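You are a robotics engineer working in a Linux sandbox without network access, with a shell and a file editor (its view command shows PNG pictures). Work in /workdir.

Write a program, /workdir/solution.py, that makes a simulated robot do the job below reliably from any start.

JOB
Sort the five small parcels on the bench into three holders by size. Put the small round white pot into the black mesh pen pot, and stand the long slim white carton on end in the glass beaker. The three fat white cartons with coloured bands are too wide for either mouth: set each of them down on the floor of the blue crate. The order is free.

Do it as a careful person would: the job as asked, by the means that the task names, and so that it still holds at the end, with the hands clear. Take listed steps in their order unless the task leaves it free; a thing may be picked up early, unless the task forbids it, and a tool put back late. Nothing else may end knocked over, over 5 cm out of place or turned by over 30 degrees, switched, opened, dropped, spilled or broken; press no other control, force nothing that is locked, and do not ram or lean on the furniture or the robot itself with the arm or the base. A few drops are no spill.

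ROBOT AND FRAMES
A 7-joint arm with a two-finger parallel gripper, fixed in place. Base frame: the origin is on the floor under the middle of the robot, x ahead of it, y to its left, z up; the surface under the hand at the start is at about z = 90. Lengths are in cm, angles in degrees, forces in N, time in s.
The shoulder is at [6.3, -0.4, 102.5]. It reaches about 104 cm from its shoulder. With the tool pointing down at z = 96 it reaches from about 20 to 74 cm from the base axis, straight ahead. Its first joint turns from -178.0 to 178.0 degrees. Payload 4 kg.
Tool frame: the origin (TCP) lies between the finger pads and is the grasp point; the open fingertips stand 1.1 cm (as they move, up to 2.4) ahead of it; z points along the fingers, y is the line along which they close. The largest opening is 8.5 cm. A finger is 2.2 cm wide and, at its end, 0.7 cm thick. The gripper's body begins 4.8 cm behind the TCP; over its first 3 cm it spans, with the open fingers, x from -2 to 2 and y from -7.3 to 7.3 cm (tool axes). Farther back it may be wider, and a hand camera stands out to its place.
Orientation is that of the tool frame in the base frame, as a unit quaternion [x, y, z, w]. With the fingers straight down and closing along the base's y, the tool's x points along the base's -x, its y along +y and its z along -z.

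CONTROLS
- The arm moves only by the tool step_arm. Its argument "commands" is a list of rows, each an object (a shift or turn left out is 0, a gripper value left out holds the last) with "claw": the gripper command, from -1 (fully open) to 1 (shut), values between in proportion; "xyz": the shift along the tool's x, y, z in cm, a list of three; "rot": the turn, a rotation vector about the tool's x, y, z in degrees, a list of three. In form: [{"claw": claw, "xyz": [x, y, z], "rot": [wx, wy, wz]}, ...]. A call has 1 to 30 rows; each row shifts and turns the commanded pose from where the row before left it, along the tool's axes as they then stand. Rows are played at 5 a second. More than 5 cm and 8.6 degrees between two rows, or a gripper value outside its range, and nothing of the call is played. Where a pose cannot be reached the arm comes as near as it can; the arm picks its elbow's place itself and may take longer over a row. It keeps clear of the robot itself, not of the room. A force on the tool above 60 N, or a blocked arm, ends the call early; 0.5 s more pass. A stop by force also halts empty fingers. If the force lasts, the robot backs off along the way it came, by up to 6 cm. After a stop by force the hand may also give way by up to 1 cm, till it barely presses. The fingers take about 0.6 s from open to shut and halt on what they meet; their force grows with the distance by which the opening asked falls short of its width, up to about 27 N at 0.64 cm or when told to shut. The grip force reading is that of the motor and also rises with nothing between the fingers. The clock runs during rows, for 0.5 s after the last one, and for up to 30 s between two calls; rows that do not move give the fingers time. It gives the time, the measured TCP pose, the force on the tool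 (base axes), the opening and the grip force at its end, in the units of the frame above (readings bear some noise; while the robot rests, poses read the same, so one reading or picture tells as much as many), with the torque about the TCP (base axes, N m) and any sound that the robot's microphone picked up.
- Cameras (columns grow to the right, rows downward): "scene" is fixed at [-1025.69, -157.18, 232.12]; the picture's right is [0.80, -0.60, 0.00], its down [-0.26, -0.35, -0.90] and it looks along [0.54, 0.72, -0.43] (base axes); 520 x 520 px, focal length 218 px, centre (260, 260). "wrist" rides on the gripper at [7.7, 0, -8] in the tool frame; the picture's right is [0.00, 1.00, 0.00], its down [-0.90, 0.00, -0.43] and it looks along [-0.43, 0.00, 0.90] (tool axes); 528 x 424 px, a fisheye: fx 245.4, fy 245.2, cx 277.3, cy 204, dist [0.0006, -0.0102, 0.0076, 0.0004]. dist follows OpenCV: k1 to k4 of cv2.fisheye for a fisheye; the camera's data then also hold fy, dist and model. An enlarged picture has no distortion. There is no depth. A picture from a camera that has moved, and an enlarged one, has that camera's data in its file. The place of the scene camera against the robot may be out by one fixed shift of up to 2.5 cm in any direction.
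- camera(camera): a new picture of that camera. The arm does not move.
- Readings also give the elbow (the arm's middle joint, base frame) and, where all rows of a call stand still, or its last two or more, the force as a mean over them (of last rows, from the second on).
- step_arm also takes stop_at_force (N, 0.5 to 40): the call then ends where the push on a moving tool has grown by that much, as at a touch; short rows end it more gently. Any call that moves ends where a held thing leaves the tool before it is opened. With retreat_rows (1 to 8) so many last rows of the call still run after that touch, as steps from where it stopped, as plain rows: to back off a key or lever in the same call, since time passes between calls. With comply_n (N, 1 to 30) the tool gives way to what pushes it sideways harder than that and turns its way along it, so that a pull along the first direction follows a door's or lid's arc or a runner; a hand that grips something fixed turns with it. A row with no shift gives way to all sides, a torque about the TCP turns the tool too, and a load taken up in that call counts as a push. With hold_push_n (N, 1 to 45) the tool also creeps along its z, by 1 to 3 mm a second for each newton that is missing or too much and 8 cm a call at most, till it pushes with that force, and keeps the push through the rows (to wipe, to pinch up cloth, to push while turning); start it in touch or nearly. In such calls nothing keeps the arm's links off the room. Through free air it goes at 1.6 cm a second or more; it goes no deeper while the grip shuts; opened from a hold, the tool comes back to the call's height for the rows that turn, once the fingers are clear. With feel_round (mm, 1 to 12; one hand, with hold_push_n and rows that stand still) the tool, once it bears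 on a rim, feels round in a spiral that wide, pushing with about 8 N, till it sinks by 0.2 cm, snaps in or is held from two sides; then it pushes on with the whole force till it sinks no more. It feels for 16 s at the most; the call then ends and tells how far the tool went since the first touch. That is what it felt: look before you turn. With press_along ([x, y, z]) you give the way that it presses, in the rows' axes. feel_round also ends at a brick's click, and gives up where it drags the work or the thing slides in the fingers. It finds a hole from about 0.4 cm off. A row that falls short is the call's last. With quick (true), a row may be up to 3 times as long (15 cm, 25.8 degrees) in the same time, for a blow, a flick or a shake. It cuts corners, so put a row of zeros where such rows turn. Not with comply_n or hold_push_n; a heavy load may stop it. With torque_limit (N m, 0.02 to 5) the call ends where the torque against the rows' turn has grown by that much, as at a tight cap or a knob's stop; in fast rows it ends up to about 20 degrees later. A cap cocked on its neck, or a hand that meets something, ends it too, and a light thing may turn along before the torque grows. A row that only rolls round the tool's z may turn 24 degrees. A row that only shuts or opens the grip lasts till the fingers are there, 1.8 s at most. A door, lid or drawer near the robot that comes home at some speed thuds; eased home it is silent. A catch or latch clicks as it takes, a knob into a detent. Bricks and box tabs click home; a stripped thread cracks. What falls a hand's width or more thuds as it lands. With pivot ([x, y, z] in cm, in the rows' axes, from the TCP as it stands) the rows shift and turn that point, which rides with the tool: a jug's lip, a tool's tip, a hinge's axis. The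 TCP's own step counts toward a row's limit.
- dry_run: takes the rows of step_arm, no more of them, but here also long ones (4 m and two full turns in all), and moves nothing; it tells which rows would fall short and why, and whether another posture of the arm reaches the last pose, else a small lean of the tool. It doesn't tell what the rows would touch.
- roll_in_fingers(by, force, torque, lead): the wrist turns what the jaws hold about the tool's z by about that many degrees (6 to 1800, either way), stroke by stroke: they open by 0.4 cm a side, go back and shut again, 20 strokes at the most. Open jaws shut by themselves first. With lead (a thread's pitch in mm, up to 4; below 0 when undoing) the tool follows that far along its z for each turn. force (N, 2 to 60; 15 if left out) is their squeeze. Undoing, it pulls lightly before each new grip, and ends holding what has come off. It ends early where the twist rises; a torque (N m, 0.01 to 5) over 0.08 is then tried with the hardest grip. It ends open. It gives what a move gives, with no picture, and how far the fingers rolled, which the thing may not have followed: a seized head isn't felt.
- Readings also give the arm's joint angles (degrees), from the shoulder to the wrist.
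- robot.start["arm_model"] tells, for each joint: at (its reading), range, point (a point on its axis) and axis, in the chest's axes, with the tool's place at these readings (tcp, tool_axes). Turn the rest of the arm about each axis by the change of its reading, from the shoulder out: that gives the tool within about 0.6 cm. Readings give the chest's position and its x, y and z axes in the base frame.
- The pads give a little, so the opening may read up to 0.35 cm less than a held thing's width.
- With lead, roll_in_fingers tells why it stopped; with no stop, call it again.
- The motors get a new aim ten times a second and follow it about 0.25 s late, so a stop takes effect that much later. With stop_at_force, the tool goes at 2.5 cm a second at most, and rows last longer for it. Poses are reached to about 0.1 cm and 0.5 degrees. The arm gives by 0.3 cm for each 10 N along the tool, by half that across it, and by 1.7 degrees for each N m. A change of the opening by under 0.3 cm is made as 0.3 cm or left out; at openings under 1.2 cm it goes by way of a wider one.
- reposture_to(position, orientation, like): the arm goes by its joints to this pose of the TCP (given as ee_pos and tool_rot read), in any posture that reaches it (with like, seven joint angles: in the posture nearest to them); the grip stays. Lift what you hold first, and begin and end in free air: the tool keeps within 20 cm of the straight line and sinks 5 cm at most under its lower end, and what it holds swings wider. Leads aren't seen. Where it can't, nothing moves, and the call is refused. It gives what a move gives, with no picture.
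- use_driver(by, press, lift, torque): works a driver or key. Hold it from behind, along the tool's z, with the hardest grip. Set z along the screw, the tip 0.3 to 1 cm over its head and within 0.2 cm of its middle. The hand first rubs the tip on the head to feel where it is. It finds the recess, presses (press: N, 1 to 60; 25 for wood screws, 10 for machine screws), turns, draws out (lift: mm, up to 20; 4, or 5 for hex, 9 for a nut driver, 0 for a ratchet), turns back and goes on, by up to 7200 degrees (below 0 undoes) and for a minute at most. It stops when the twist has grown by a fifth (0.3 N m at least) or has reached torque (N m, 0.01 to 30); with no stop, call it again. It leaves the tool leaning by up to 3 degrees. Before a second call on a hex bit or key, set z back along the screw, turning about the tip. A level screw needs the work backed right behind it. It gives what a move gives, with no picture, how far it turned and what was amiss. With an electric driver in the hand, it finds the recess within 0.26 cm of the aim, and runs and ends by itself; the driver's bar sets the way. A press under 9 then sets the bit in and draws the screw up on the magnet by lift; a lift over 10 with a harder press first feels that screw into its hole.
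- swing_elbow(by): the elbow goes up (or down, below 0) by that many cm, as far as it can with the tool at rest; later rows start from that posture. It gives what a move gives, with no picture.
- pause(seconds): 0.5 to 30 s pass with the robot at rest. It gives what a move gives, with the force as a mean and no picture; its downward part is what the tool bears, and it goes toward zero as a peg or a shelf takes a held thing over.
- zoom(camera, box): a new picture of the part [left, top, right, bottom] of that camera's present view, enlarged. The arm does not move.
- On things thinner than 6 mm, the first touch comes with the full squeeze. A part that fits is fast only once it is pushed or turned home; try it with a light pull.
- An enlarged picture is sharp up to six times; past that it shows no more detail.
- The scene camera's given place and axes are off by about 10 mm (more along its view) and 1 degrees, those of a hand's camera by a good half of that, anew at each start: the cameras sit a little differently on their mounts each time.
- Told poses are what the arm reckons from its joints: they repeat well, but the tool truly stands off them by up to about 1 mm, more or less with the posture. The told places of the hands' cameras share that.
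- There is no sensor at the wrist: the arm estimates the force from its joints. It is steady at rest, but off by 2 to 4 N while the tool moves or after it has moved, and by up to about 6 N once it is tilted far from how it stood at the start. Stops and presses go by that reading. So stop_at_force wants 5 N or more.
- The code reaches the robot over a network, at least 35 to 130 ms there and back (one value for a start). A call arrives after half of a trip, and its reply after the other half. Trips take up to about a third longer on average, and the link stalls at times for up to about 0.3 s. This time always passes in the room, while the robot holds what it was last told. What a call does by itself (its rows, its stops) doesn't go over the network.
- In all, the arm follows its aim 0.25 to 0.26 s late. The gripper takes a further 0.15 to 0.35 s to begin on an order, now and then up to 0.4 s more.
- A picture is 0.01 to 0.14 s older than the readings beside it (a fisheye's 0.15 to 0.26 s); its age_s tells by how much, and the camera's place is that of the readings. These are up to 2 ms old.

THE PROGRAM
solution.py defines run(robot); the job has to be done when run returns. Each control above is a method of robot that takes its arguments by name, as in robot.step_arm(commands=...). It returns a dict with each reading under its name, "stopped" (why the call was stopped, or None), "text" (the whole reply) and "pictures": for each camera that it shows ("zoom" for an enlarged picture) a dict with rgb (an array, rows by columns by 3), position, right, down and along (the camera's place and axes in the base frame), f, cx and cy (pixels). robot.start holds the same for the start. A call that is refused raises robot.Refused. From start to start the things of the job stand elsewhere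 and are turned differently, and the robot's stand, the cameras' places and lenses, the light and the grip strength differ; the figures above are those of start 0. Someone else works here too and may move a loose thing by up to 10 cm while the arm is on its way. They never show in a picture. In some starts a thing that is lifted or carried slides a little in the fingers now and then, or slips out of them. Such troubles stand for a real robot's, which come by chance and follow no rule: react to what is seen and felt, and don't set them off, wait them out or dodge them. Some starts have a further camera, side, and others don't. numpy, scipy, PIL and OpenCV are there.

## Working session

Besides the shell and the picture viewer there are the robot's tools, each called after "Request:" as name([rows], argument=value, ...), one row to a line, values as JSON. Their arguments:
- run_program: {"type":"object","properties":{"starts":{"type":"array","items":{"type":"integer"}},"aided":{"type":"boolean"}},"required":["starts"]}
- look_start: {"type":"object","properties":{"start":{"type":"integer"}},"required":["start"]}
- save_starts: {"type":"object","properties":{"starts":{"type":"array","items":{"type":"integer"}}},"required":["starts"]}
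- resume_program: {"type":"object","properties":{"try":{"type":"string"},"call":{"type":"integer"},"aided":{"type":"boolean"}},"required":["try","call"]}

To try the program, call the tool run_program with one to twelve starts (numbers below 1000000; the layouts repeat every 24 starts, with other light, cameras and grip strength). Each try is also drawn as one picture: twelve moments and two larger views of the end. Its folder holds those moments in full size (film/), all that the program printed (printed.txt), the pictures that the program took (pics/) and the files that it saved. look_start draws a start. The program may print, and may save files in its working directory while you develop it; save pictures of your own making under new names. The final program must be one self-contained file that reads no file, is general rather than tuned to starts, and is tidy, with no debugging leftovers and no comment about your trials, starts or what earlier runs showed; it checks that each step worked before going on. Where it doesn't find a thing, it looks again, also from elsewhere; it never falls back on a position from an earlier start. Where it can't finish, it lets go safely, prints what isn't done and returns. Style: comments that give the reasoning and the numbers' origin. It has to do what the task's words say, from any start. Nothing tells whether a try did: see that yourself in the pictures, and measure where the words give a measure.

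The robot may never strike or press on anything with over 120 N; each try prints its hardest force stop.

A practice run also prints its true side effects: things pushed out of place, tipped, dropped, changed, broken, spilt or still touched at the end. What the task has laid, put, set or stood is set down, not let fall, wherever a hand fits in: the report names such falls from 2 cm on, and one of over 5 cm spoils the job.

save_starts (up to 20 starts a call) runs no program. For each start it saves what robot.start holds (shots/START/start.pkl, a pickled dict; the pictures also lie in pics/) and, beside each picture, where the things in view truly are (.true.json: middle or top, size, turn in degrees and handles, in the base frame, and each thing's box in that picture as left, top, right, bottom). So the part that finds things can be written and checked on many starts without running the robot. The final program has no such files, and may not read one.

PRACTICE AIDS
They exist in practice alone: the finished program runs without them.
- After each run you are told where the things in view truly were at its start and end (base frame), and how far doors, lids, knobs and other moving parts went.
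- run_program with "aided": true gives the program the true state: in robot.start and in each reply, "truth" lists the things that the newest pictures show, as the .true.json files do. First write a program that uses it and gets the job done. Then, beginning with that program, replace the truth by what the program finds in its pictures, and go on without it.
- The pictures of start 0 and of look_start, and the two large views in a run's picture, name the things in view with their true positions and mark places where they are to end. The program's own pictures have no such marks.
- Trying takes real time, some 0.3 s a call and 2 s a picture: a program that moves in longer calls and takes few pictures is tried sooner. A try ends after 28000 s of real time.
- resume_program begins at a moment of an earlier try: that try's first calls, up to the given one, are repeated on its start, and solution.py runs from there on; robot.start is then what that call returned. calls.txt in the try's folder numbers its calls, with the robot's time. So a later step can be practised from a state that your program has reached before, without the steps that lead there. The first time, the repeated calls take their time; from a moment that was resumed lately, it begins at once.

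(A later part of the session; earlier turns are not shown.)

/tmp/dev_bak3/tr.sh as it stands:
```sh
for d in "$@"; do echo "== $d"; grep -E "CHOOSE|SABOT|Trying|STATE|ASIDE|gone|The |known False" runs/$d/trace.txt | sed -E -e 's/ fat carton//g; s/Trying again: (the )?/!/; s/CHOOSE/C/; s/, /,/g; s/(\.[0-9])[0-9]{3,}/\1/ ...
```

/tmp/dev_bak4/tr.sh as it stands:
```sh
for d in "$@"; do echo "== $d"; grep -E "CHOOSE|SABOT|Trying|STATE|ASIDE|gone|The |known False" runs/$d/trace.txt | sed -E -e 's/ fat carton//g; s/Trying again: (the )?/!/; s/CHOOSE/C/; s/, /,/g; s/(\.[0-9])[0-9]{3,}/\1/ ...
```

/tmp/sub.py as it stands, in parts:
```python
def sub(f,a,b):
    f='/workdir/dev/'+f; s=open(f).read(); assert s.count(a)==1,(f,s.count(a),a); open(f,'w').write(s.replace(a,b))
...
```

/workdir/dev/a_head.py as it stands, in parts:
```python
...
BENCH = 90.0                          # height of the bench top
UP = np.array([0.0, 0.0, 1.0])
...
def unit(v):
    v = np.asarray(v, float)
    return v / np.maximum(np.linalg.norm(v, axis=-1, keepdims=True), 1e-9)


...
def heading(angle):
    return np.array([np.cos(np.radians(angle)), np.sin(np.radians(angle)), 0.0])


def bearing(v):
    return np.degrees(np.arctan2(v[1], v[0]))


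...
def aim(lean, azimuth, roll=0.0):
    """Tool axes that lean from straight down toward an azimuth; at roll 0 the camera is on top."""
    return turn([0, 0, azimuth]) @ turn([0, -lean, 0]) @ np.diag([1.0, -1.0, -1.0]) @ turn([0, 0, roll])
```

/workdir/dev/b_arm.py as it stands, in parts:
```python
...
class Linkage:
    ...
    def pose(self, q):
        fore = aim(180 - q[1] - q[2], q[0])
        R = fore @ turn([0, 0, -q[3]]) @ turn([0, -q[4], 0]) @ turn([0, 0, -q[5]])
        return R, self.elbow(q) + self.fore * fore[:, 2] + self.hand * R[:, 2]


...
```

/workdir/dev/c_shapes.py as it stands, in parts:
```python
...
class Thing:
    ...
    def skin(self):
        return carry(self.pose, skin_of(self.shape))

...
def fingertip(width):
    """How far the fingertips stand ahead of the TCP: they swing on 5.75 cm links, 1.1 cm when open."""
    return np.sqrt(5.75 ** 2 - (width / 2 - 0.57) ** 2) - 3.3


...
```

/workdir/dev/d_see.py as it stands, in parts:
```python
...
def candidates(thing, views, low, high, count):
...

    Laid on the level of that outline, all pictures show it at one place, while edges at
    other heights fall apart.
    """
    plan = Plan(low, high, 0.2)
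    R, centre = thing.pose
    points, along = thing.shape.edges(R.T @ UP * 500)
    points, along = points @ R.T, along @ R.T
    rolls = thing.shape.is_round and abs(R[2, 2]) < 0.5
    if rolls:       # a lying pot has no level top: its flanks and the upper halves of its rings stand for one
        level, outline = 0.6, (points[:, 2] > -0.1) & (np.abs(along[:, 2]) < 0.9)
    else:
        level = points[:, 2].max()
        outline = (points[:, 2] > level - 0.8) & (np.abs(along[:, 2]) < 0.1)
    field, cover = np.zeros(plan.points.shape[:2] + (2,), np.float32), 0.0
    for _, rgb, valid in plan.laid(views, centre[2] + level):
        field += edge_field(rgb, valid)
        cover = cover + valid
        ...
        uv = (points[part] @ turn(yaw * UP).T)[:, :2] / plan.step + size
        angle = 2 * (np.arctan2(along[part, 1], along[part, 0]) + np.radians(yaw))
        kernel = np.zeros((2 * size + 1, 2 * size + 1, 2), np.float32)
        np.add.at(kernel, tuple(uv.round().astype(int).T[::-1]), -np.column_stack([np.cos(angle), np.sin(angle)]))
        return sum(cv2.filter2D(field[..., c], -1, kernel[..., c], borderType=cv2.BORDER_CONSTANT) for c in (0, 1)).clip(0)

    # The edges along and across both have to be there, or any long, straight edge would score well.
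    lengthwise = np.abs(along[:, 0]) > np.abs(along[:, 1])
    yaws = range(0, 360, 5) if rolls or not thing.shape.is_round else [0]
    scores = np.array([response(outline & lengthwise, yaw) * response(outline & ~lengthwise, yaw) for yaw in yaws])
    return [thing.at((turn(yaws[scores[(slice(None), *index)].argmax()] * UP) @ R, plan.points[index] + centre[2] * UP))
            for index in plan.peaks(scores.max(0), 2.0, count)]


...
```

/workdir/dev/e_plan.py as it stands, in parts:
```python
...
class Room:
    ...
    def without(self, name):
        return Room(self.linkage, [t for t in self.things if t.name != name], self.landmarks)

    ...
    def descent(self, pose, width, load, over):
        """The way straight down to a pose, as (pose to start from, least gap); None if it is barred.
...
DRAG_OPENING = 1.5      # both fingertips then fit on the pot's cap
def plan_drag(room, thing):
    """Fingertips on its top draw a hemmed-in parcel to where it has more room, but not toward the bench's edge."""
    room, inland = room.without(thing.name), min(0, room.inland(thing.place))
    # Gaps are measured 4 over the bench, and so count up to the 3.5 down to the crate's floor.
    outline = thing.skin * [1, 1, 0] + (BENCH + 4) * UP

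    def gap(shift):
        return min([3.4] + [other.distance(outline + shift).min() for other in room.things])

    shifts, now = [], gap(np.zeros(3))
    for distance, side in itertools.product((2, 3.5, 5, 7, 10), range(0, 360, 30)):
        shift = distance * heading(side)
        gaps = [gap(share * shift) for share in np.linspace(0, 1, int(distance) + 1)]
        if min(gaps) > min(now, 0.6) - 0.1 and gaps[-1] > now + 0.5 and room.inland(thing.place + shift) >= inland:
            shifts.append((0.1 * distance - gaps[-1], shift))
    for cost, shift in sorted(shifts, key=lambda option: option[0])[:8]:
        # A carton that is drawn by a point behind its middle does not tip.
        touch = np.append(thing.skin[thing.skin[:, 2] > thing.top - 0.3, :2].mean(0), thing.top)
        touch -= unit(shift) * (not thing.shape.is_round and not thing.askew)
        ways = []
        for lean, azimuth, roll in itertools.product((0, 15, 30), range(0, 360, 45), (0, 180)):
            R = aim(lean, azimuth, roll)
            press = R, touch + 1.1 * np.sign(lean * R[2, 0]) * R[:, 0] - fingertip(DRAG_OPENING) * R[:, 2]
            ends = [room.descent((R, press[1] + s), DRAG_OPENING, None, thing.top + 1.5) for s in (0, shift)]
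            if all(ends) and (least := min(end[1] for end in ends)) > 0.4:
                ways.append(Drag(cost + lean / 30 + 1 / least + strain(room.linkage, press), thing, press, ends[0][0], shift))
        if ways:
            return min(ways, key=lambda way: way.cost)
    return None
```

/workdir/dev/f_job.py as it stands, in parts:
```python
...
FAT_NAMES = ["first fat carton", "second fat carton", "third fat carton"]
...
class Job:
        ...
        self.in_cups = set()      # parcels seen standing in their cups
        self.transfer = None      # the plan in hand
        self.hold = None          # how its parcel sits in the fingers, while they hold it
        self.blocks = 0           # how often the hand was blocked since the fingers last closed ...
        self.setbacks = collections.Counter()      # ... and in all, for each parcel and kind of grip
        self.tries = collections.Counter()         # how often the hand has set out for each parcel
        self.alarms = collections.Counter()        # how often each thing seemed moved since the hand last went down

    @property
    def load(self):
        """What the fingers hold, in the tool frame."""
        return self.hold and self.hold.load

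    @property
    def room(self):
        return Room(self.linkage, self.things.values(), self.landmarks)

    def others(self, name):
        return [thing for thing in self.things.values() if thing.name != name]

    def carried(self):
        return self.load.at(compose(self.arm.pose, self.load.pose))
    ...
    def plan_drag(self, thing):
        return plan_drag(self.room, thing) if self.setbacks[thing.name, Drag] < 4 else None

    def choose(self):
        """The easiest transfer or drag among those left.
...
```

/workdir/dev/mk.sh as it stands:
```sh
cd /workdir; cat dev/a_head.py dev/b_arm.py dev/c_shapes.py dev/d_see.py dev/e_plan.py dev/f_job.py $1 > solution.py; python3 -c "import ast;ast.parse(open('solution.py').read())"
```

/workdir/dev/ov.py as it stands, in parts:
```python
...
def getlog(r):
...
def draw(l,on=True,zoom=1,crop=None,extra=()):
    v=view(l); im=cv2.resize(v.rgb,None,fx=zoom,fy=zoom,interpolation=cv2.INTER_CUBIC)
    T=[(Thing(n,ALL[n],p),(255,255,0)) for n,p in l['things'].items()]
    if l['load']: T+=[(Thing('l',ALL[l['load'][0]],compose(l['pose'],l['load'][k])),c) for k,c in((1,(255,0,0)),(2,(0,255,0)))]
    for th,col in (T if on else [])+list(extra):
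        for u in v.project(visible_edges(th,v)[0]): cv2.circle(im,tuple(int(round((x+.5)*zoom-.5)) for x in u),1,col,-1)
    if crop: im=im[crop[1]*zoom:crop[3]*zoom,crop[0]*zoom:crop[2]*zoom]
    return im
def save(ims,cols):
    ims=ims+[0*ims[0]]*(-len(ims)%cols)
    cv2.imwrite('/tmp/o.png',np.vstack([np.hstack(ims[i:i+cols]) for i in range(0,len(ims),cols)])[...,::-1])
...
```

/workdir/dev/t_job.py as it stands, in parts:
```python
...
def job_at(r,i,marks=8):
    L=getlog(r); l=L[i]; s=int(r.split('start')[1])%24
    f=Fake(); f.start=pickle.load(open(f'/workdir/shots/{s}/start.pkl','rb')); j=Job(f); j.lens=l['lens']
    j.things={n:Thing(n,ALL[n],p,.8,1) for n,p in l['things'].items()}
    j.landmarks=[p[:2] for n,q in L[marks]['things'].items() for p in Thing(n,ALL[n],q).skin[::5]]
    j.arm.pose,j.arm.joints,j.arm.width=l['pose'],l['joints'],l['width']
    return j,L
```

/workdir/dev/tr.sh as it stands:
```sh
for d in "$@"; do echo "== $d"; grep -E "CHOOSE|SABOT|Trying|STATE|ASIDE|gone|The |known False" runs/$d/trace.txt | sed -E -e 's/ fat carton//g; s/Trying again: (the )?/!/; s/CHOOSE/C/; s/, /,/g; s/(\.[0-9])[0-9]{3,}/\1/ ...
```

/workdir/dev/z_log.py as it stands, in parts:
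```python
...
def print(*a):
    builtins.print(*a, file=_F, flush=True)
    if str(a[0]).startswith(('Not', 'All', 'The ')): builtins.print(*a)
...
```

```bash
cd /workdir && sh dev/tr.sh 019_start79 019_start76 019_start75 019_start57 019_start58; tail -30 runs/019_start79/trace.txt | cut -c1-200
```

```text
== 019_start79
C 0.1s ('third',[0,0,0,3.6,6,4.2],2.7,8.4,'holder')
C 0.1s ('first',[0,0,0,3.6,6,4.2],1.7,8.4,'holder')|STATE straightened [  6.   3.  -5.  71.   0. 105. -11.]
C 0.1s ('second',[0,0,0,3.6,6,4.2],3,8.4,'holder')|SABOTAGE 4|!second slipped out.|STATE 11s []
C 0.0s ('second',[0,0,0,3.6,6,4.2],2.5,8.4,'holder')|SABOTAGE 1|!second slipped out.|STATE 11s []
C 0.0s ('second',[0,0,0,3.6,6,4.2],2.3,8.4,'holder')|STATE straightened [ 13.   3.   3.  71.  -0. 106. -10.]|SABOTAGE 9|!second slipped out.|STATE 11s [('syri',[50.8,28.6,94.5],90)]
C 0.4s ('second',[0,0,0,3.6,6,4],3.2,7,'bench')
C 0.1s ('second',[45,180,-1,3,6,4.2],4.9,8.4,'holder')
C 3.3s ('pot',[0,0,0,1.3,3.5,2.6],6.6,5.9,'holder')|SABOTAGE 4|!pot slipped out.|STATE 11s [('weig',[63.1,16.8,92.4],90)]
C 0.4s ('slim carton',[45,0,0.5,1.6,4,5],8.3,6.4,'holder')
C 1.6s None
C 1.8s None|
== 019_start76
C 0.1s ('third',[0,0,0,3.6,6,4.2],3,8.4,'holder')
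C 0.1s ('second',[0,0,0,3.6,6,4.2],2.6,8.4,'holder')|STATE straightened [  7.   3.  -4.  71.   0. 106. -11.]|!second slipped out.|STATE 10s [('seal',[46.3,14.5,93],90)]
C 0.1s ('first',[0,0,0,3.6,6,4.2],3.1,8.4,'holder')|SABOTAGE 4|!first slipped out.|STATE 11s [('seal',[46.3,14.5,93],90),('syri',[27,12.4,93],90)]
C 0.2s ('second',[45,0,-0,3,8,4.2],7,8.5,'holder')|SABOTAGE 7|!second slipped out.|STATE 11s [('syri',[27,12.4,93],90)]
C 0.0s ('second',[0,0,0,3.6,6,4.2],1.1,8.4,'holder')
C 1.4s ('pot',[30,0,0.5,0.7,3.5,2.6],10,5.9,'holder')|!pot slipped out.|STATE 11s [('weig',[69.8,-3.9,92.4],90),('syri',[27,12.4,93],90)]
C 0.5s ('slim carton',[45,0,0.5,1.6,4,5],9.6,6.4,'holder')|STATE straightened [ 13.   3.   3.  71.  -0. 106. -10.]
C 0.3s ('first',[0,0,0,3.6,8,3],8.1,8.5,'bench')
C 0.1s ('first',[45,0,-0,3,8,4.2],9.8,8.5,'holder')
C 0.3s ('pot',[0,0,0,3.094,4.8,2.4],1.4,7.2,'bench')|!pot slipped out.|STATE 10s [('weig',[69.4,-4.5,92.4],90)]
C 1.2s ('pot',[0,0,0,3.094,4.8,2.4],1.6,7.2,'bench')
C 1.1s ('pot',[40,0,0.5,0.6,3.5,2.6],12.4,5.9,'holder')|STATE straightened [  6.   3.  -5.  71.   0. 105. -11.]|!pot slipped out.|STATE 25s [('weig',[57.5,-1.2,92.4],90)]
C 1.1s ('pot',[40,0,0.5,0.6,3.5,2.6],12.3,5.9,'holder')
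C 0.0s None
C 0.0s None|
== 019_start75
C 0.2s ('first',[0,0,0,3.6,6,4.2],2.1,8.4,'holder')|SABOTAGE 2|!first slipped out.|STATE 11s [('lens',[33.4,22.2,94],90)]
C 0.1s ('second',[0,0,0,3.6,6,4.2],2.2,8.4,'holder')|SABOTAGE 1|!second slipped out.|STATE 24s [('seal',[44.3,17.9,94],90),('lens',[33.4,22.2,94],90)]
C 0.2s ('third',[0,0,0,3.6,6,4.2],3.1,8.4,'holder')|SABOTAGE 2|!third slipped out.|STATE 12s [('seal',[44.3,17.9,94],90),('lens',[33.4,22.2,94],90),('syri',[54.3,3.8,93],90)]
C 0.2s ('first',[45,0,-1,3,6,4.2],6.1,7,'holder')|SABOTAGE 4|!first slipped out.|STATE 15s [('seal',[44.3,17.9,94],90),('lens',[41.9,38.9,93.5],90),('syri',[54.3,3.8,93],90)]
C 0.4s ('first',[0,0,0,3.6,8,3],8.5,8.5,'bench')
C 0.1s ('second',[45,0,-1,3,6,4.2],5.3,8.4,'holder')|STATE 13s [('seal',[46.9,56,94.7],180),('lens',[34.9,2.9,93],90),('syri',[54.3,3.8,93],90)]
C 0.1s ('second',[45,180,-1.2,3,6,4],5.4,8.4,'bench')|STATE MISMATCH crate [41.01 45.46 93.45] 0 0.81 [40.4,45,93.5] 0
C 0.2s ('second',[45,180,-1,3,6,4.2],6,8.4,'holder')
C 0.1s ('first',[45,0,-0,3,8,4.2],7.5,8.5,'holder')|SABOTAGE 10|!first slipped out.|STATE 10s [('lens',[45.3,19.7,93],90),('syri',[54.3,3.8,93],90)]
C 3.5s ('pot',[0,0,0,1.3,3.5,2.6],6.4,5.9,'holder')
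C 0.6s ('slim carton',[45,0,0.5,1.6,4,5],8.8,6.4,'holder')
C 0.5s ('first',[0,0,0,3.6,8,3],6.9,8.5,'bench')
C 0.1s ('first',[55,0,-0,3,8,4.2],7.9,8.5,'holder')
C 0.3s ('third',[12,0,-1.1,3.4,8,3],9.3,8.5,'bench')
C 0.1s ('third',[45,180,-0,3,8,4.2],8.7,8.5,'holder')
C 0.0s None
C 0.0s None|
== 019_start57
C 0.2s ('second',[0,0,0,3.6,6,4.2],2.4,8.4,'holder')
C 0.1s ('third',[0,0,0,3.6,6,4.2],1.7,8.4,'holder')|STATE straightened [  4.   3.  -7.  71.   1. 106. -11.]|!third slipped out.|STATE 11s []
C 0.1s ('third',[0,0,0,3.6,6,4.2],1.7,8.4,'holder')
C 0.0s ('first',[0,0,0,3.6,6,4.2],2,8.4,'holder')|SABOTAGE 4|!first slipped out.|STATE 13s [('syri',[40.6,19.8,94],90)]
C 0.0s ('first',[55,180,-1,3,6,4.2],6.6,8.4,'holder')|!first slipped out.|STATE 12s [('syri',[38.1,22.1,94],90)]
C 0.1s ('first',[45,0,-1,3,6,4.2],5.6,8.4,'holder')|SABOTAGE 4|!first slipped out.|STATE 12s []
C 2.9s ('DRAG','first',array([ 1.75,-3.03, 0.  ]))|STATE 12s []
C 0.1s ('first',[0,0,0,3.6,6,4.2],1.4,7.7,'holder')|!first slipped out.|STATE 12s []
C 0.1s ('first',[0,0,0,3.6,6,4.2],1.4,7,'holder')|!first slipped out.|STATE 12s []
C 0.0s ('first',[0,0,0,3.6,6,4.2],0.8,8.4,'holder')
C 4.0s ('pot',[0,0,0,1.3,3.5,2.6],5.9,5.9,'holder')|!pot slipped out.|STATE 10s []
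C 3.6s ('pot',[0,0,0,1.3,3.5,2.6],6.1,5.9,'holder')
C 0.3s ('slim carton',[45,0,0.5,1.6,4,5],9,6.4,'holder')|STATE straightened [ 14.   3.   3.  71.  -0. 106. -10.]
C 0.0s None
C 0.0s None|
== 019_start58
C 0.2s ('first',[0,0,0,3.6,6,4.2],1.5,8.4,'holder')
C 0.1s ('second',[0,0,0,3.6,6,4.2],2.8,8.4,'holder')
C 0.0s ('third',[0,0,0,3.6,6,4.2],2.1,8.4,'holder')|STATE straightened [  8.   3.  -2.  71.   0. 106. -11.]
C 1.7s ('pot',[30,0,0.5,0.7,3.5,2.6],10.5,5.9,'holder')|SABOTAGE 4|!pot slipped out.|STATE 12s [('weig',[65.3,2.3,92.4],90)]
C 1.1s ('pot',[40,0,0.5,0.6,3.5,2.6],13.4,5.9,'holder')
C 0.4s ('slim carton',[45,0,0.5,1.6,4,5],8,6.4,'holder')
C 0.0s None
C 0.0s None|
  look 65 t=419 at [ 86.05 -17.5  112.43] j [-12.  41.   4.  50.  -8.  42.   7.] w 3.92
   load like 0.96 fit 0.62 known True motion [ 0.   -0.06 -2.25] err [-0.17 -0.01  0.01] tilt 90 [92]
  plan_put [ 86.1  -17.54 102.82] fall 2.4 cost 5.8 0.0s
  lower to [ 86.1  -17.54 102.82] short -0.08 off [-0.12 -0.02 -0.08] F [-0.2, -0.3, 1.4]
      TRUTH tube cap box [87.2, -17.8, 97.8] 80.0 -> [87.7, -17.6, 95.4] tilt 90 [90.4, 100.4]
  open_to 4.35 -> 4.38 f 0.1
  open_to 8.50 -> 8.47 f 0.1
  look 66 t=432 at [ 76.38 -15.53 107.09] j [-12.  54.   6.  17.  -6.  94.   1.] w 8.47
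   beaker: [ 87.05 -17.68  95.5 ] fit 0.59 seen 1.0 err [-0.05 -0.08  0.  ] up [0. 0. 1.]
  in cup ('slim carton',) {'slim carton'}
CHOOSE 1.6s None
  open_to 8.50 -> 8.47 f 0.1
  look 67 t=440 at [ 33.06   0.03 127.  ] j [ -0. -18.   0.  83.  -0.  93.   0.] w 8.47
  look 68 t=444 at [ 28.85  25.94 128.05] j [ 17. -13. -20.  80.  -9.  85.   9.] w 8.47
  look 69 t=448 at [ 48.15  12.09 127.02] j [  5.  -2. -13.  74.   3.  78.  -7.] w 8.47
  look 70 t=451 at [ 70.95  -0.11 125.07] j [-4. 22. -6. 54.  3. 66. -2.] w 8.47
  look 71 t=455 at [ 53.96 -13.98 121.03] j [-17.   8.  -0.  73.  -0.  74.   2.] w 8.47
  look 72 t=458 at [ 30.    -9.95 117.92] j [-20. -18.   3.  98.  -0.  85.   3.] w 8.47
   instrument: [ 76.87  40.11 105.5 ] fit 0.63 seen 1.6 err [-0.03  0.11  0.5 ] up [0. 0. 1.]
   crate: [43.86 35.47 93.45] fit 0.74 seen 4.0 err [ 0.06  0.47 -0.05] up [0. 0. 1.]
   pen pot: [68.29  9.45 94.9 ] fit 0.84 seen 5.6 err [-0.01 -0.05  0.  ] up [0. 0. 1.]
   beaker: [ 87.08 -17.8   95.5 ] fit 0.53 seen 3.4 err [-0.02 -0.2   0.  ] up [0. 0. 1.]
   third fat carton: [38.22 46.07 94.75] fit 0.94 seen 3.7 err [-0.08  0.07  0.05] up [0. 0. 1.]
   first fat carton: [37.72 24.48 94.75] fit 0.91 seen 3.4 err [-0.08  0.08  0.05] up [0. 0. 1.]
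   second fat carton: [49.5  23.93 94.75] fit 0.82 seen 4.0 err [-0.1   0.03  0.05] up [0. 0. 1.]
   pot: [63.04 16.87 92.38] fit 0.69 seen 5.1 err [-0.06  0.07 -0.02] up [0. 1. 0.]
  chart 0.8s [('instrument', array([ 76.87,  40.11, 105.5 ]), np.float64(0.63), array([-0.03,  0.11,  0.5 ])), ('crate', array([43.86, 35.47, 93.45]), np.float64(0.74), array([ 0.06,  0.47, -0.05]))]
CHOOSE 1.8s None
Not done: pot
end t 458.1
```

```bash
cd /workdir && export OMP_NUM_THREADS=1 OPENBLAS_NUM_THREADS=1 && cat dev/t_job.py dev/ov.py && cat > /tmp/nook.py <<'E'
exec(open('/workdir/dev/t_job.py').read())
j,L=job_at('019_start79',72)
for n,t in j.things.items(): print(n,t.place.round(1),t.pose[0][:,2].round(2),round(bearing(t.pose[0][:,0])))
thing=j.things['pot']; room=j.room.without('pot')
outline = thing.skin * [1, 1, 0] + (BENCH + 4) * UP
def gap(shift): return min([3.4] + [other.distance(outline + shift).min() for other in room.things])
now=gap(np.zeros(3)); print('now',now,{o.name:round(o.distance(outline).min(),1) for o in room.things})
for distance, side in itertools.product((2, 3.5, 5, 7, 10), range(0, 360, 30)):
    shift = distance * heading(side)
    gaps = [gap(share * shift) for share in np.linspace(0, 1, int(distance) + 1)]
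    if min(gaps) > min(now, 0.6) - 0.1 and gaps[-1] > now + 0.5: print(distance,side,np.round(gaps,1))
touch = np.append(thing.skin[thing.skin[:, 2] > thing.top - 0.3, :2].mean(0), thing.top)
for lean, azimuth, roll in itertools.product((0, 15, 30,45), range(0, 360, 22), (0, 180,90,-90)):
    R = aim(lean, azimuth, roll)
    press = R, touch + 1.1 * np.sign(lean * R[2, 0]) * R[:, 0] - fingertip(DRAG_OPENING) * R[:, 2]
    d=room.descent(press,DRAG_OPENING,None,thing.top+1.5)
    if d: print(lean,azimuth,roll,round(d[1],2))
E
python3 /tmp/nook.py; python3 dev/ov.py 019_start79 o 69 70
```

```text
exec(open('/workdir/dev/ov.py').read().split("if __name__")[0])
class Fake:
    class Refused(Exception): pass
def job_at(r,i,marks=8):
    L=getlog(r); l=L[i]; s=int(r.split('start')[1])%24
    f=Fake(); f.start=pickle.load(open(f'/workdir/shots/{s}/start.pkl','rb')); j=Job(f); j.lens=l['lens']
    j.things={n:Thing(n,ALL[n],p,.8,1) for n,p in l['things'].items()}
    j.landmarks=[p[:2] for n,q in L[marks]['things'].items() for p in Thing(n,ALL[n],q).skin[::5]]
    j.arm.pose,j.arm.joints,j.arm.width=l['pose'],l['joints'],l['width']
    return j,L
import sys,pickle,glob
for f in('a_head','b_arm','c_shapes','d_see','e_plan','f_job'): exec(open(f'/workdir/dev/{f}.py').read())
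np.set_printoptions(precision=2,suppress=True,linewidth=180)
ALL={**SHAPES,'crate':CRATE,'instrument':INSTRUMENT}
import os
def getlog(r):
    p=glob.glob(f'/workdir/runs/{r}/log.pkl')[0]; log=pickle.load(open(p,'rb'))
    if 'lens' not in log[0]:
        c='/tmp/lens_'+p.split('/')[-2]
        if not os.path.exists(c):
            told=told_lens(log[0]['pic'],log[0]['pose'])
            pickle.dump(calibrate([View(l['pic'],l['pose'],l['width'],told) for l in log[:7]],told)[0],open(c,'wb'))
        lens=pickle.load(open(c,'rb'))
        for l in log: l['lens']=lens
    return log
def view(l): return View(l['pic'],l['pose'],l['width'],l['lens'])
def draw(l,on=True,zoom=1,crop=None,extra=()):
    v=view(l); im=cv2.resize(v.rgb,None,fx=zoom,fy=zoom,interpolation=cv2.INTER_CUBIC)
    T=[(Thing(n,ALL[n],p),(255,255,0)) for n,p in l['things'].items()]
    if l['load']: T+=[(Thing('l',ALL[l['load'][0]],compose(l['pose'],l['load'][k])),c) for k,c in((1,(255,0,0)),(2,(0,255,0)))]
    for th,col in (T if on else [])+list(extra):
        for u in v.project(visible_edges(th,v)[0]): cv2.circle(im,tuple(int(round((x+.5)*zoom-.5)) for x in u),1,col,-1)
    if crop: im=im[crop[1]*zoom:crop[3]*zoom,crop[0]*zoom:crop[2]*zoom]
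    return im
def save(ims,cols):
    ims=ims+[0*ims[0]]*(-len(ims)%cols)
    cv2.imwrite('/tmp/o.png',np.vstack([np.hstack(ims[i:i+cols]) for i in range(0,len(ims),cols)])[...,::-1])
if __name__=='__main__':
    log=getlog(sys.argv[1]); mode=sys.argv[2]; idx=list(map(int,sys.argv[3:]))
    if mode=='z': save([draw(log[i],True,2,(140,70,410,370)) for i in idx],min(3,len(idx)))
    else: save([draw(log[i],mode=='o') for i in idx],min(3,len(idx)))
instrument [ 76.9  40.1 105.5] [0. 0. 1.] 0
crate [43.8 34.7 93.4] [0. 0. 1.] 0
pen pot [68.3  9.5 94.9] [0. 0. 1.] 0
beaker [ 87.  -17.7  95.5] [0. 0. 1.] 0
third fat carton [38.4 46.1 94.8] [0. 0. 1.] -91
first fat carton [37.7 24.4 94.8] [0. 0. 1.] 179
second fat carton [49.5 23.9 94.8] [0. 0. 1.] 90
pot [63.1 16.8 92.4] [-0.51  0.86  0.  ] -150
now 0.2711998451885975 {'instrument': np.float64(0.3), 'crate': np.float64(3.5), 'pen pot': np.float64(2.4), 'beaker': np.float64(35.3), 'third fat carton': np.float64(30.4), 'first fat carton': np.float64(18.8), 'second fat carton': np.float64(7.9)}
2 210 [0.3 0.8 1.3]
2 240 [0.3 1.1 1.4]
3.5 240 [0.3 1.3 1.2 0.8]
7 240 [0.3 1.1 1.4 1.  0.8 0.8 1.  1.4]
10 210 [0.3 0.8 1.3 0.9 0.5 0.5 0.5 0.5 0.8 1.3 1.8]
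10 240 [0.3 1.1 1.4 1.  0.8 0.8 1.  1.4 1.9 2.5 3.3]
15 44 90 0.76
30 22 90 1.76
30 22 -90 0.76
30 44 90 1.42
30 44 -90 1.14
30 66 90 0.29
45 0 90 0.23
45 44 0 0.17
45 44 180 0.17
45 44 90 1.54
45 66 90 0.42
45 66 -90 1.8
45 88 -90 0.1
```

```bash
cd /workdir && export OMP_NUM_THREADS=1 OPENBLAS_NUM_THREADS=1 && cat > /tmp/e1.py <<'E'
exec(open('/tmp/sub.py').read())
sub('c_shapes.py','''    @property
    def askew(self):''','''    @property
    def rolls(self):
        return self.shape.is_round and abs(self.pose[0][2, 2]) < 0.5

    @property
    def askew(self):''')
sub('d_see.py','''    rolls = thing.shape.is_round and abs(R[2, 2]) < 0.5
    if rolls:       # a lying''','''    if thing.rolls:       # a lying''')
sub('d_see.py','if rolls or not thing.shape.is_round else','if thing.rolls or not thing.shape.is_round else')
sub('e_plan.py','''        ways = []
        for lean, azimuth, roll in itertools.product((0, 15, 30), range(0, 360, 45), (0, 180)):
            R = aim(lean, azimuth, roll)
            press = R, touch + 1.1 * np.sign(lean * R[2, 0]) * R[:, 0] - fingertip(DRAG_OPENING) * R[:, 2]
''','''        if thing.rolls:       # the fingertips run off a rolling pot after about 4, so it goes in stages
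            shift = unit(shift) * min(3.5, np.linalg.norm(shift))
        ways = []
        for lean, azimuth, roll in itertools.product((0, 15, 30), range(0, 360, 30), range(0, 360, 90)):
            # A leaning tool touches with its lowest edge, 1.1 off its axis.
            R = aim(lean, azimuth, roll)
            press = R, touch + 1.1 * R[:, :2] @ np.sign(R[2, :2].round(2)) - fingertip(DRAG_OPENING) * R[:, 2]
''')
sub('f_job.py','self.setbacks[thing.name, Drag] < 4','self.setbacks[thing.name, Drag] < 6')
E
python3 /tmp/e1.py && cat > /tmp/nook2.py <<'E'
exec(open('/workdir/dev/t_job.py').read())
import time
j,L=job_at('019_start79',72); j.in_cups={'slim carton'}; j.set_down=set(FAT_NAMES)
t=time.time(); p=j.choose(); print(time.time()-t, p.shift, p.press[0][:,2], p.press[1], p.cost)
E
python3 /tmp/nook2.py; sh dev/mk.sh dev/z_log.py
```

```text
1.3608226776123047 [-1.75 -3.03  0.  ] [ 0.43  0.25 -0.87] [63.22 15.98 97.43] -0.3730968303426026
```

Request:
run_program(starts=[79], aided=true)

```text
start 79: the program ran to its end; ended at 690 s after 408 calls; force stops 0; side effects: none; picture: runs/020_start79/film.png
truly, at the start (base frame, cm): weighing pot middle [44.5, -3.3, 92.6], turned 43.0 degrees; pen pot middle [68.3, 9.5, 94.9], turned -49.0 degrees; tube cap box middle [63.8, -8.9, 92.0], turned -33.0 degrees; beaker middle [87.1, -17.6, 95.5], turned -23.0 degrees; sealing ring box middle [41.6, 7.4, 94.2], turned -97.0 degrees; incoming sample crate top [43.8, 35.0, 90.5], turned 0.0 degrees; lens tissue box middle [29.6, 9.8, 94.2], turned 124.0 degrees; syringe filter box middle [28.7, -10.6, 94.2], turned 124.0 degrees
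truly, at the end (base frame, cm): weighing pot middle [67.7, 10.1, 93.0], turned 54.0 degrees; pen pot middle [68.4, 9.2, 94.9], turned -48.0 degrees; tube cap box middle [87.8, -17.8, 95.4], turned 80.0 degrees; beaker middle [87.1, -17.6, 95.5], turned -23.0 degrees; sealing ring box middle [37.7, 24.3, 94.7], turned 179.0 degrees; incoming sample crate top [43.8, 35.0, 90.5], turned 0.0 degrees; lens tissue box middle [38.3, 46.0, 94.7], turned -90.0 degrees; syringe filter box middle [49.8, 46.2, 94.7], turned 0.0 degrees
All five parcels are sorted.
```

```bash
cd /workdir && sh dev/tr.sh 020_start79
```

```text
== 020_start79
C 0.1s ('third',[0,0,0,3.6,6,4.2],2.7,8.4,'holder')
C 0.1s ('first',[0,0,0,3.6,6,4.2],1.7,8.4,'holder')|STATE straightened [  5.   3.  -6.  71.   0. 106. -11.]|gone first|!first is not where it was.|STATE 13s []
C 0.1s ('first',[0,0,0,3.6,6,4.2],1.5,8.4,'holder')
C 0.0s ('second',[0,0,0,3.6,6,4.2],3,8.4,'holder')|SABOTAGE 4|!second slipped out.|STATE 12s [('syri',[31.2,-7.8,93],90)]
C 0.2s ('second',[45,0,-0,3,8,4.2],8,8.5,'holder')|SABOTAGE 2|!second slipped out.|STATE 13s [('syri',[34.2,-7.7,93],90)]
C 0.2s ('second',[45,0,-0,3,8,4.2],8,8.5,'holder')|STATE straightened [ 12.   3.   2.  71.  -0. 106. -10.]|SABOTAGE 13|!second slipped out.|STATE 67s [('syri',[39,4.4,94],90)]
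C 0.1s ('second',[45,0,-1,3,6,4.2],5.8,8.4,'holder')
C 3.0s ('pot',[0,0,0,1.3,3.5,2.6],6.6,5.9,'holder')|SABOTAGE 4|!pot slipped out.|STATE 11s []
C 3.4s ('pot',[0,0,0,1.3,3.5,2.6],5.9,5.9,'holder')|PUT ASIDE True 0|!pot met something on its way down.|!pot met something on its way down.|PUT ASIDE True 2|PUT ASIDE True 2|!pot met something on its way down.|PUT ASIDE True 3|PUT ASIDE True 3|gone pot|STATE 28s [('weig',[50.5,1.1,92.4],90)]
C 0.5s ('pot',[45,180,0.5,0.5,3.5,2.6],13.5,5.9,'holder')
C 0.3s ('slim carton',[45,0,0.5,1.6,4,5],8.3,6.4,'holder')
C 0.0s None
C 0.0s None|
```

```bash
cd /workdir && n=$(grep -n "CHOOSE.*'pot'" runs/020_start79/trace.txt | sed -n 2p | cut -d: -f1); sed -n "$n,\$p" runs/020_start79/trace.txt | grep -v "^   \(crate\|[a-z]* fat\)" | head -90 | cut -c1-210; grep -B12 -A3 "STATE 67" runs/020_start79/trace.txt | cut -c1-150 | grep -v "^   [a-z]" | head -20
```

```text
CHOOSE 3.4s ('pot', [0.0, 0.0, 0.0, 1.3499999999999999, 3.5, 2.6], 5.9, 5.9, 'holder')
  open_to 5.90 -> 5.92 f 0.0
  look 67 t=449 at [ 57.8   12.35 104.56] j [ 32.  34.  37.  65. -19.  87. -45.] w 5.92
   pen pot: [68.29  9.53 94.9 ] fit 0.72 seen 0.9 err [-0.01  0.03  0.  ] up [0. 0. 1.]
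   pot: [57.68 12.28 92.62] fit 0.55 seen 1.0 err [-0.02 -0.02  0.03] up [0. 0. 1.]
  lower to [57.68 12.28 98.74] short -0.10 off [ 0.08  0.08 -0.1 ] F [2.0, 2.5, 0.3]
  look 68 t=453 at [57.76 12.35 98.72] j [ 34.  36.  37.  73. -21.  78. -43.] w 5.92
   pen pot: [68.41  9.52 94.9 ] fit 0.59 seen 0.8 err [0.11 0.02 0.  ] up [0. 0. 1.]
   pot: [57.66 12.28 92.62] fit 0.41 seen 1.0 err [-0.04 -0.02  0.03] up [0. 0. 1.]
  lower to [57.66 12.28 98.74] short -0.00 off [-0.02  0.01 -0.  ] F [1.9, 1.9, -0.2]
  lower to [57.66 12.28 96.23] short -0.06 off [-0.03  0.05 -0.06] F [1.1, 0.3, 1.5]
      TRUTH weighing pot [57.7, 12.3, 92.6] 75.0 -> [57.6, 12.1, 92.7] tilt 0 [90.0, 95.3]
  open_to 2.95 -> 3.53 f 21.7
  look 69 t=459 at [57.59 12.21 96.22] j [ 34.  37.  36.  76. -22.  74. -42.] w 3.53
  look 70 t=463 at [ 57.62  12.24 108.65] j [ 32.  34.  39.  58. -20.  95. -45.] w 3.53
   load like 0.64 fit 0.64 known True motion [  1.63  -1.66 -45.75] err [ 0.07 -0.11  2.21] tilt 46 [0]
  PUT ASIDE True 0
  plan_put [56.    7.89 93.41] fall 0.0 cost 0.8 0.1s
  look 71 t=470 at [ 56.04   7.97 105.94] j [-14.  32.   3.  78. -45.  88. 116.] w 3.53
   load like 0.65 fit 0.65 known True motion [  1.63  -1.63 -46.5 ] err [ 0.04 -1.52  1.64] tilt 1 [46]
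   pen pot: [68.46  9.44 94.9 ] fit 0.85 seen 0.6 err [ 0.16 -0.06  0.  ] up [0. 0. 1.]
  plan_put [56.    7.88 93.42] fall 0.0 cost 0.8 0.0s
      STOP step_arm stopped in row 22: the force on the tool changed by as much as was asked; the commanded pose now lies on the row's line, as far along as the tool got [56.03, 7.84, 95.65] [2.0, 0.3, -1.9] 3.
  lower to [56.    7.88 93.42] short 2.25 off [-0.06 -0.02  2.25] F [2.2, 0.3, -2.3]
Trying again: the pot met something on its way down.
  look 72 t=481 at [ 56.01   7.79 105.99] j [-15.  32.   2.  77. -45.  88. 116.] w 3.53
   load like 0.64 fit 0.64 known True motion [  1.6   -1.57 -46.5 ] err [ 0.01 -1.57  1.43] tilt 0 [49]
  plan_put [56.    7.86 93.48] fall 0.0 cost 0.8 0.0s
  look 73 t=483 at [ 55.97   7.9  105.93] j [-16.  32.   2.  78. -45.  88. 116.] w 3.53
   load like 0.62 fit 0.62 known True motion [  1.6   -1.57 -46.5 ] err [-0.03 -1.56  1.48] tilt 0 [49]
   pen pot: [68.44  9.41 94.9 ] fit 0.85 seen 0.6 err [ 0.14 -0.09  0.  ] up [0. 0. 1.]
  plan_put [56.    7.86 93.48] fall 0.0 cost 0.8 0.0s
      STOP step_arm stopped in row 22: the force on the tool changed by as much as was asked; the commanded pose now lies on the row's line, as far along as the tool got [56.08, 7.77, 95.61] [1.6, 0.3, -0.5] 3.
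  lower to [56.    7.86 93.48] short 2.15 off [ 0.07 -0.1   2.15] F [1.0, 0.4, -0.1]
Trying again: the pot met something on its way down.
  look 74 t=494 at [ 56.01   7.67 105.93] j [-16.  32.   1.  77. -44.  88. 116.] w 3.53
   load like 0.59 fit 0.59 known True motion [  1.6   -1.57 -46.5 ] err [ 0.01 -1.6   1.47] tilt 0 [50]
  PUT ASIDE True 2
  plan_put [50.    4.14 93.48] fall 0.0 cost 0.8 0.0s
  look 75 t=509 at [ 49.99   4.09 105.91] j [ 65.  43.  65.  81.   8.  83. -97.] w 3.53
   load like 0.65 fit 0.65 known True motion [  1.6   -1.57 -46.5 ] err [-0.01  1.55  1.45] tilt 0 [50]
  PUT ASIDE True 2
  plan_put [50.    4.14 93.48] fall 0.0 cost 0.8 0.0s
      STOP step_arm stopped in row 22: the force on the tool changed by as much as was asked; the commanded pose now lies on the row's line, as far along as the tool got [50.03, 4.01, 95.53] [-0.1, 0.0, -0.6] 3
  lower to [50.    4.14 93.48] short 2.07 off [ 0.04 -0.1   2.07] F [-0.1, 0.0, -0.6]
Trying again: the pot met something on its way down.
  look 76 t=520 at [ 49.97   4.21 106.  ] j [ 65.  43.  65.  80.   8.  84. -97.] w 3.53
   load like 0.52 fit 0.52 known True motion [  1.6   -1.48 -45.75] err [0.07 1.68 1.19] tilt 1 [60]
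  PUT ASIDE True 3
  plan_put [50.    4.22 93.56] fall 0.0 cost 0.8 0.0s
  look 77 t=522 at [ 50.02   4.22 106.15] j [ 65.  43.  65.  80.   8.  84. -97.] w 3.53
   load like 0.52 fit 0.52 known True motion [  1.6   -1.48 -45.75] err [0.02 1.6  1.22] tilt 0 [59]
  PUT ASIDE True 3
  plan_put [50.    4.22 93.56] fall 0.0 cost 0.8 0.0s
      STOP step_arm stopped in row 23: the force on the tool changed by as much as was asked; the commanded pose now lies on the row's line, as far along as the tool got [50.03, 4.22, 94.71] [-0.8, 0.7, -1.4] 3
  lower to [50.    4.22 93.56] short 1.17 off [0.02 0.01 1.17] F [-0.9, 0.7, -1.3]
      TRUTH weighing pot [50.0, 1.2, 93.0] 8.0 -> [50.5, 1.1, 92.4] tilt 90 [89.0, 95.8]
  open_to 4.90 -> 4.93 f 0.0
  look 78 t=535 at [ 49.98   4.34 104.71] j [ 65.  43.  64.  82.   8.  82. -98.] w 4.93
   gone pot
  open_to 8.50 -> 8.5 f 0.1
  look 79 t=541 at [ 49.94  15.21 112.4 ] j [ 69.  24.  54.  76.   5.  83. -75.] w 8.5
  look 80 t=544 at [ 35.98   3.2  112.31] j [ 83. -24.  34. 112.  38.  81. -74.] w 8.5
  look 81 t=548 at [ 53.14  -2.08 113.11] j [ 47.  23.  65.  76. -11.  83. -42.] w 8.5
   pen pot: [68.31  9.52 94.9 ] fit 0.86 seen 2.9 err [0.01 0.02 0.  ] up [0. 0. 1.]
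   slim carton: [63.76 -8.9  92.  ] fit 0.71 seen 3.0 err [-0.04  0.    0.  ] up [0. 0. 1.]
  open_to 8.50 -> 8.5 f 0.2
  look 82 t=555 at [ 63.38   8.57 107.03] j [ 32.  29.  41.  70. -23.  72.  16.] w 8.5
   pen pot: [68.06  9.2  94.9 ] fit 0.70 seen 1.0 err [-0.24 -0.3   0.  ] up [0. 0. 1.]
  in cup ('pot',) set()
  look 83 t=559 at [ 40.15  -7.43 112.95] j [ 34. -10.  43. 100.   3.  73.  13.] w 8.5
  look 84 t=562 at [ 55.99   3.18 113.1 ] j [ 33.  16.  42.  77. -14.  76.  12.] w 8.5
  look 85 t=566 at [ 40.68  11.72 112.39] j [ 61. -12.  27. 107.  20.  63. -35.] w 8.5
   pen pot: [68.29  9.49 94.9 ] fit 0.86 seen 5.2 err [-0.01 -0.01  0.  ] up [0. 0. 1.]
   slim carton: [63.78 -8.92 92.  ] fit 0.69 seen 5.9 err [-0.02 -0.02  0.  ] up [0. 0. 1.]
   pot: [50.45  1.05 92.38] fit 0.51 seen 6.0 err [-0.05 -0.05 -0.02] up [0. 1. 0.]
  STATE 28s [('weig', [50.5, 1.1, 92.4], 90)]
CHOOSE 0.5s ('pot', [45.0, 180.0, 0.5, 0.5721825406947976, 3.5, 2.6], 13.5, 5.9, 'holder')
  open_to 5.90 -> 5.92 f 0.0
  look 86 t=576 at [ 50.44   4.71 104.59] j [  56.   38.   46.   79.   17.   86. -108.] w 5.92
   pot: [50.45  1.03 92.38] fit 0.65 seen 1.0 err [-0.05 -0.07 -0.02] up [0. 1. 0.]
  lower to [50.53  4.73 98.34] short -0.08 off [ 0.03 -0.09 -0.08] F [-0.3, 0.1, -0.2]
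  look 87 t=581 at [50.57  4.64 98.29] j [  56.   42.   45.   85.   15.   77. -112.] w 5.92
   pot: [50.45  1.19 92.38] fit 0.52 seen 1.0 err [-0.05  0.09 -0.02] up [0. 1. 0.]
  lower to [50.44  4.89 98.34] short -0.07 off [-0.01  0.03 -0.07] F [-0.3, 0.2, -0.6]
  lower to [50.44  4.89 93.53] short 0.06 off [-0.01  0.03  0.06] F [-1.1, -1.1, 0.9]
  open_to 2.95 -> 3.46 f 16.3
  look 88 t=587 at [50.42  4.92 93.6 ] j [  56.   45.   43.   89.   14.   71. -115.] w 3.46
  look 89 t=591 at [ 50.46   4.96 105.99] j [  57.   37.   46.   79.   18.   87. -107.] w 3.46
   load like 0.56 fit 0.56 known True motion [ 0.03  0.15 -3.  ] err [-0.02  0.04 -0.18] tilt 87 [90]
  look 52 t=334 at [ 54.01 -13.97 120.99] j [ 3.  8. 24. 74. -5. 74.  5.] w 8.5
  look 53 t=338 at [ 29.97 -10.03 117.99] j [  5. -20.  16.  99.   8.  85.  -8.] w 8.5
  chart 16.1s [('instrument', array([ 76.86,  40.16, 105.5 ]), np.float64(0.64), array([-0.04,  0.16,  0.5 ])), ('crate', array([43.91, 35.45, 93.45])
  STATE 67s [('syri', [39.0, 4.4, 94.0], 90)]
CHOOSE 0.1s ('second fat carton', [45.0, 0.0, -1.0, 3.0, 6.0, 4.2], 5.8, 8.4, 'holder')
  open_to 8.40 -> 8.5 f 0.2
  look 54 t=360 at [ 38.25   1.83 104.03] j [ -8.  10.  33. 117. -45.  82. -47.] w 8.5
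```

```bash
cd /workdir && export OMP_NUM_THREADS=1 OPENBLAS_NUM_THREADS=1 && python3 - <<'E'
exec(open('/workdir/dev/ov.py').read().split("if __name__")[0])
L=getlog('020_start79')
save([draw(L[i],on,3,(200,130,360,300)) for on in (False,True) for i in (69,70,71)],3)
E
cat dev/t_hold2.py
```

```text
exec(open('/workdir/dev/ov.py').read().split("if __name__")[0])
import time
TN = {'lens tissue box': FAT, 'sealing ring box': FAT, 'syringe filter box': FAT, 'tube cap box': SLIM, 'weighing pot': POT}
logs=[getlog(r) for r in sys.argv[1:]]
def search(self, view, centre, counts, steps, blurred=False):
    slides = steps[0] * np.array(list(itertools.product(range(-counts[0], counts[0] + 1), repeat=2)))
    found = []
    for swing in steps[1] * np.arange(-counts[1], counts[1] + 1):
        motions = centre + np.column_stack([slides, np.full(len(slides), swing)])
        fit, likeness = self.scores(view, centre + [0, 0, swing], slides, blurred)
        scores = WF*fit + likeness - np.abs(motions - self.motion) @ (PP if self.shades else PO)
        found.append((scores.max(), likeness[scores.argmax()], motions[scores.argmax()]))
    return sorted(found, key=lambda entry: -entry[0])
Hold.search=search
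for WF,PP,PO in [(.33,[.025,.025,.001],[.125,.125,.005]),(.1,[.025,.025,.001],[.3,.3,.015]),(0.0,[.025,.025,.001],[.2,.4,.03]),(.1,[.08,.08,.001],[.3,.6,.02]),(.05,[.05,.05,.002],[.15,.15,.02])]:
    E={FAT:[],SLIM:[],POT:[]}
    for log in logs:
        h=None
        for i,l in enumerate(log):
            if not l['load']: h=None; continue
            sh=ALL[l['load'][0]]
            if h is None or h.first.name!=l['load'][0]: h=Hold(Thing(l['load'][0],sh,l['load'][2]),view(log[i-1]))
            h.update(view(l)); c=h.load.at(compose(l['pose'],h.load.pose))
            tr=min((v for k,v in l['truth'].items() if TN.get(k) is sh),key=lambda v:np.linalg.norm(c.place-v['centre']))
            e=c.place-tr['centre']
            E[sh].append([np.hypot(*e[:2]),abs(e[2]),abs(np.degrees(np.arccos(c.pose[0][2,2].clip(-1,1)))-tr['tilt']),h.last[1]])
    print(WF,PP,PO)
    for n,sh in (('fat',FAT),('slim',SLIM),('pot',POT)):
        a=np.array(E[sh]); print('   ',n,'mean',a.mean(0),'max',a.max(0)[:3],'minlike',a[:,3].min().round(2))
```

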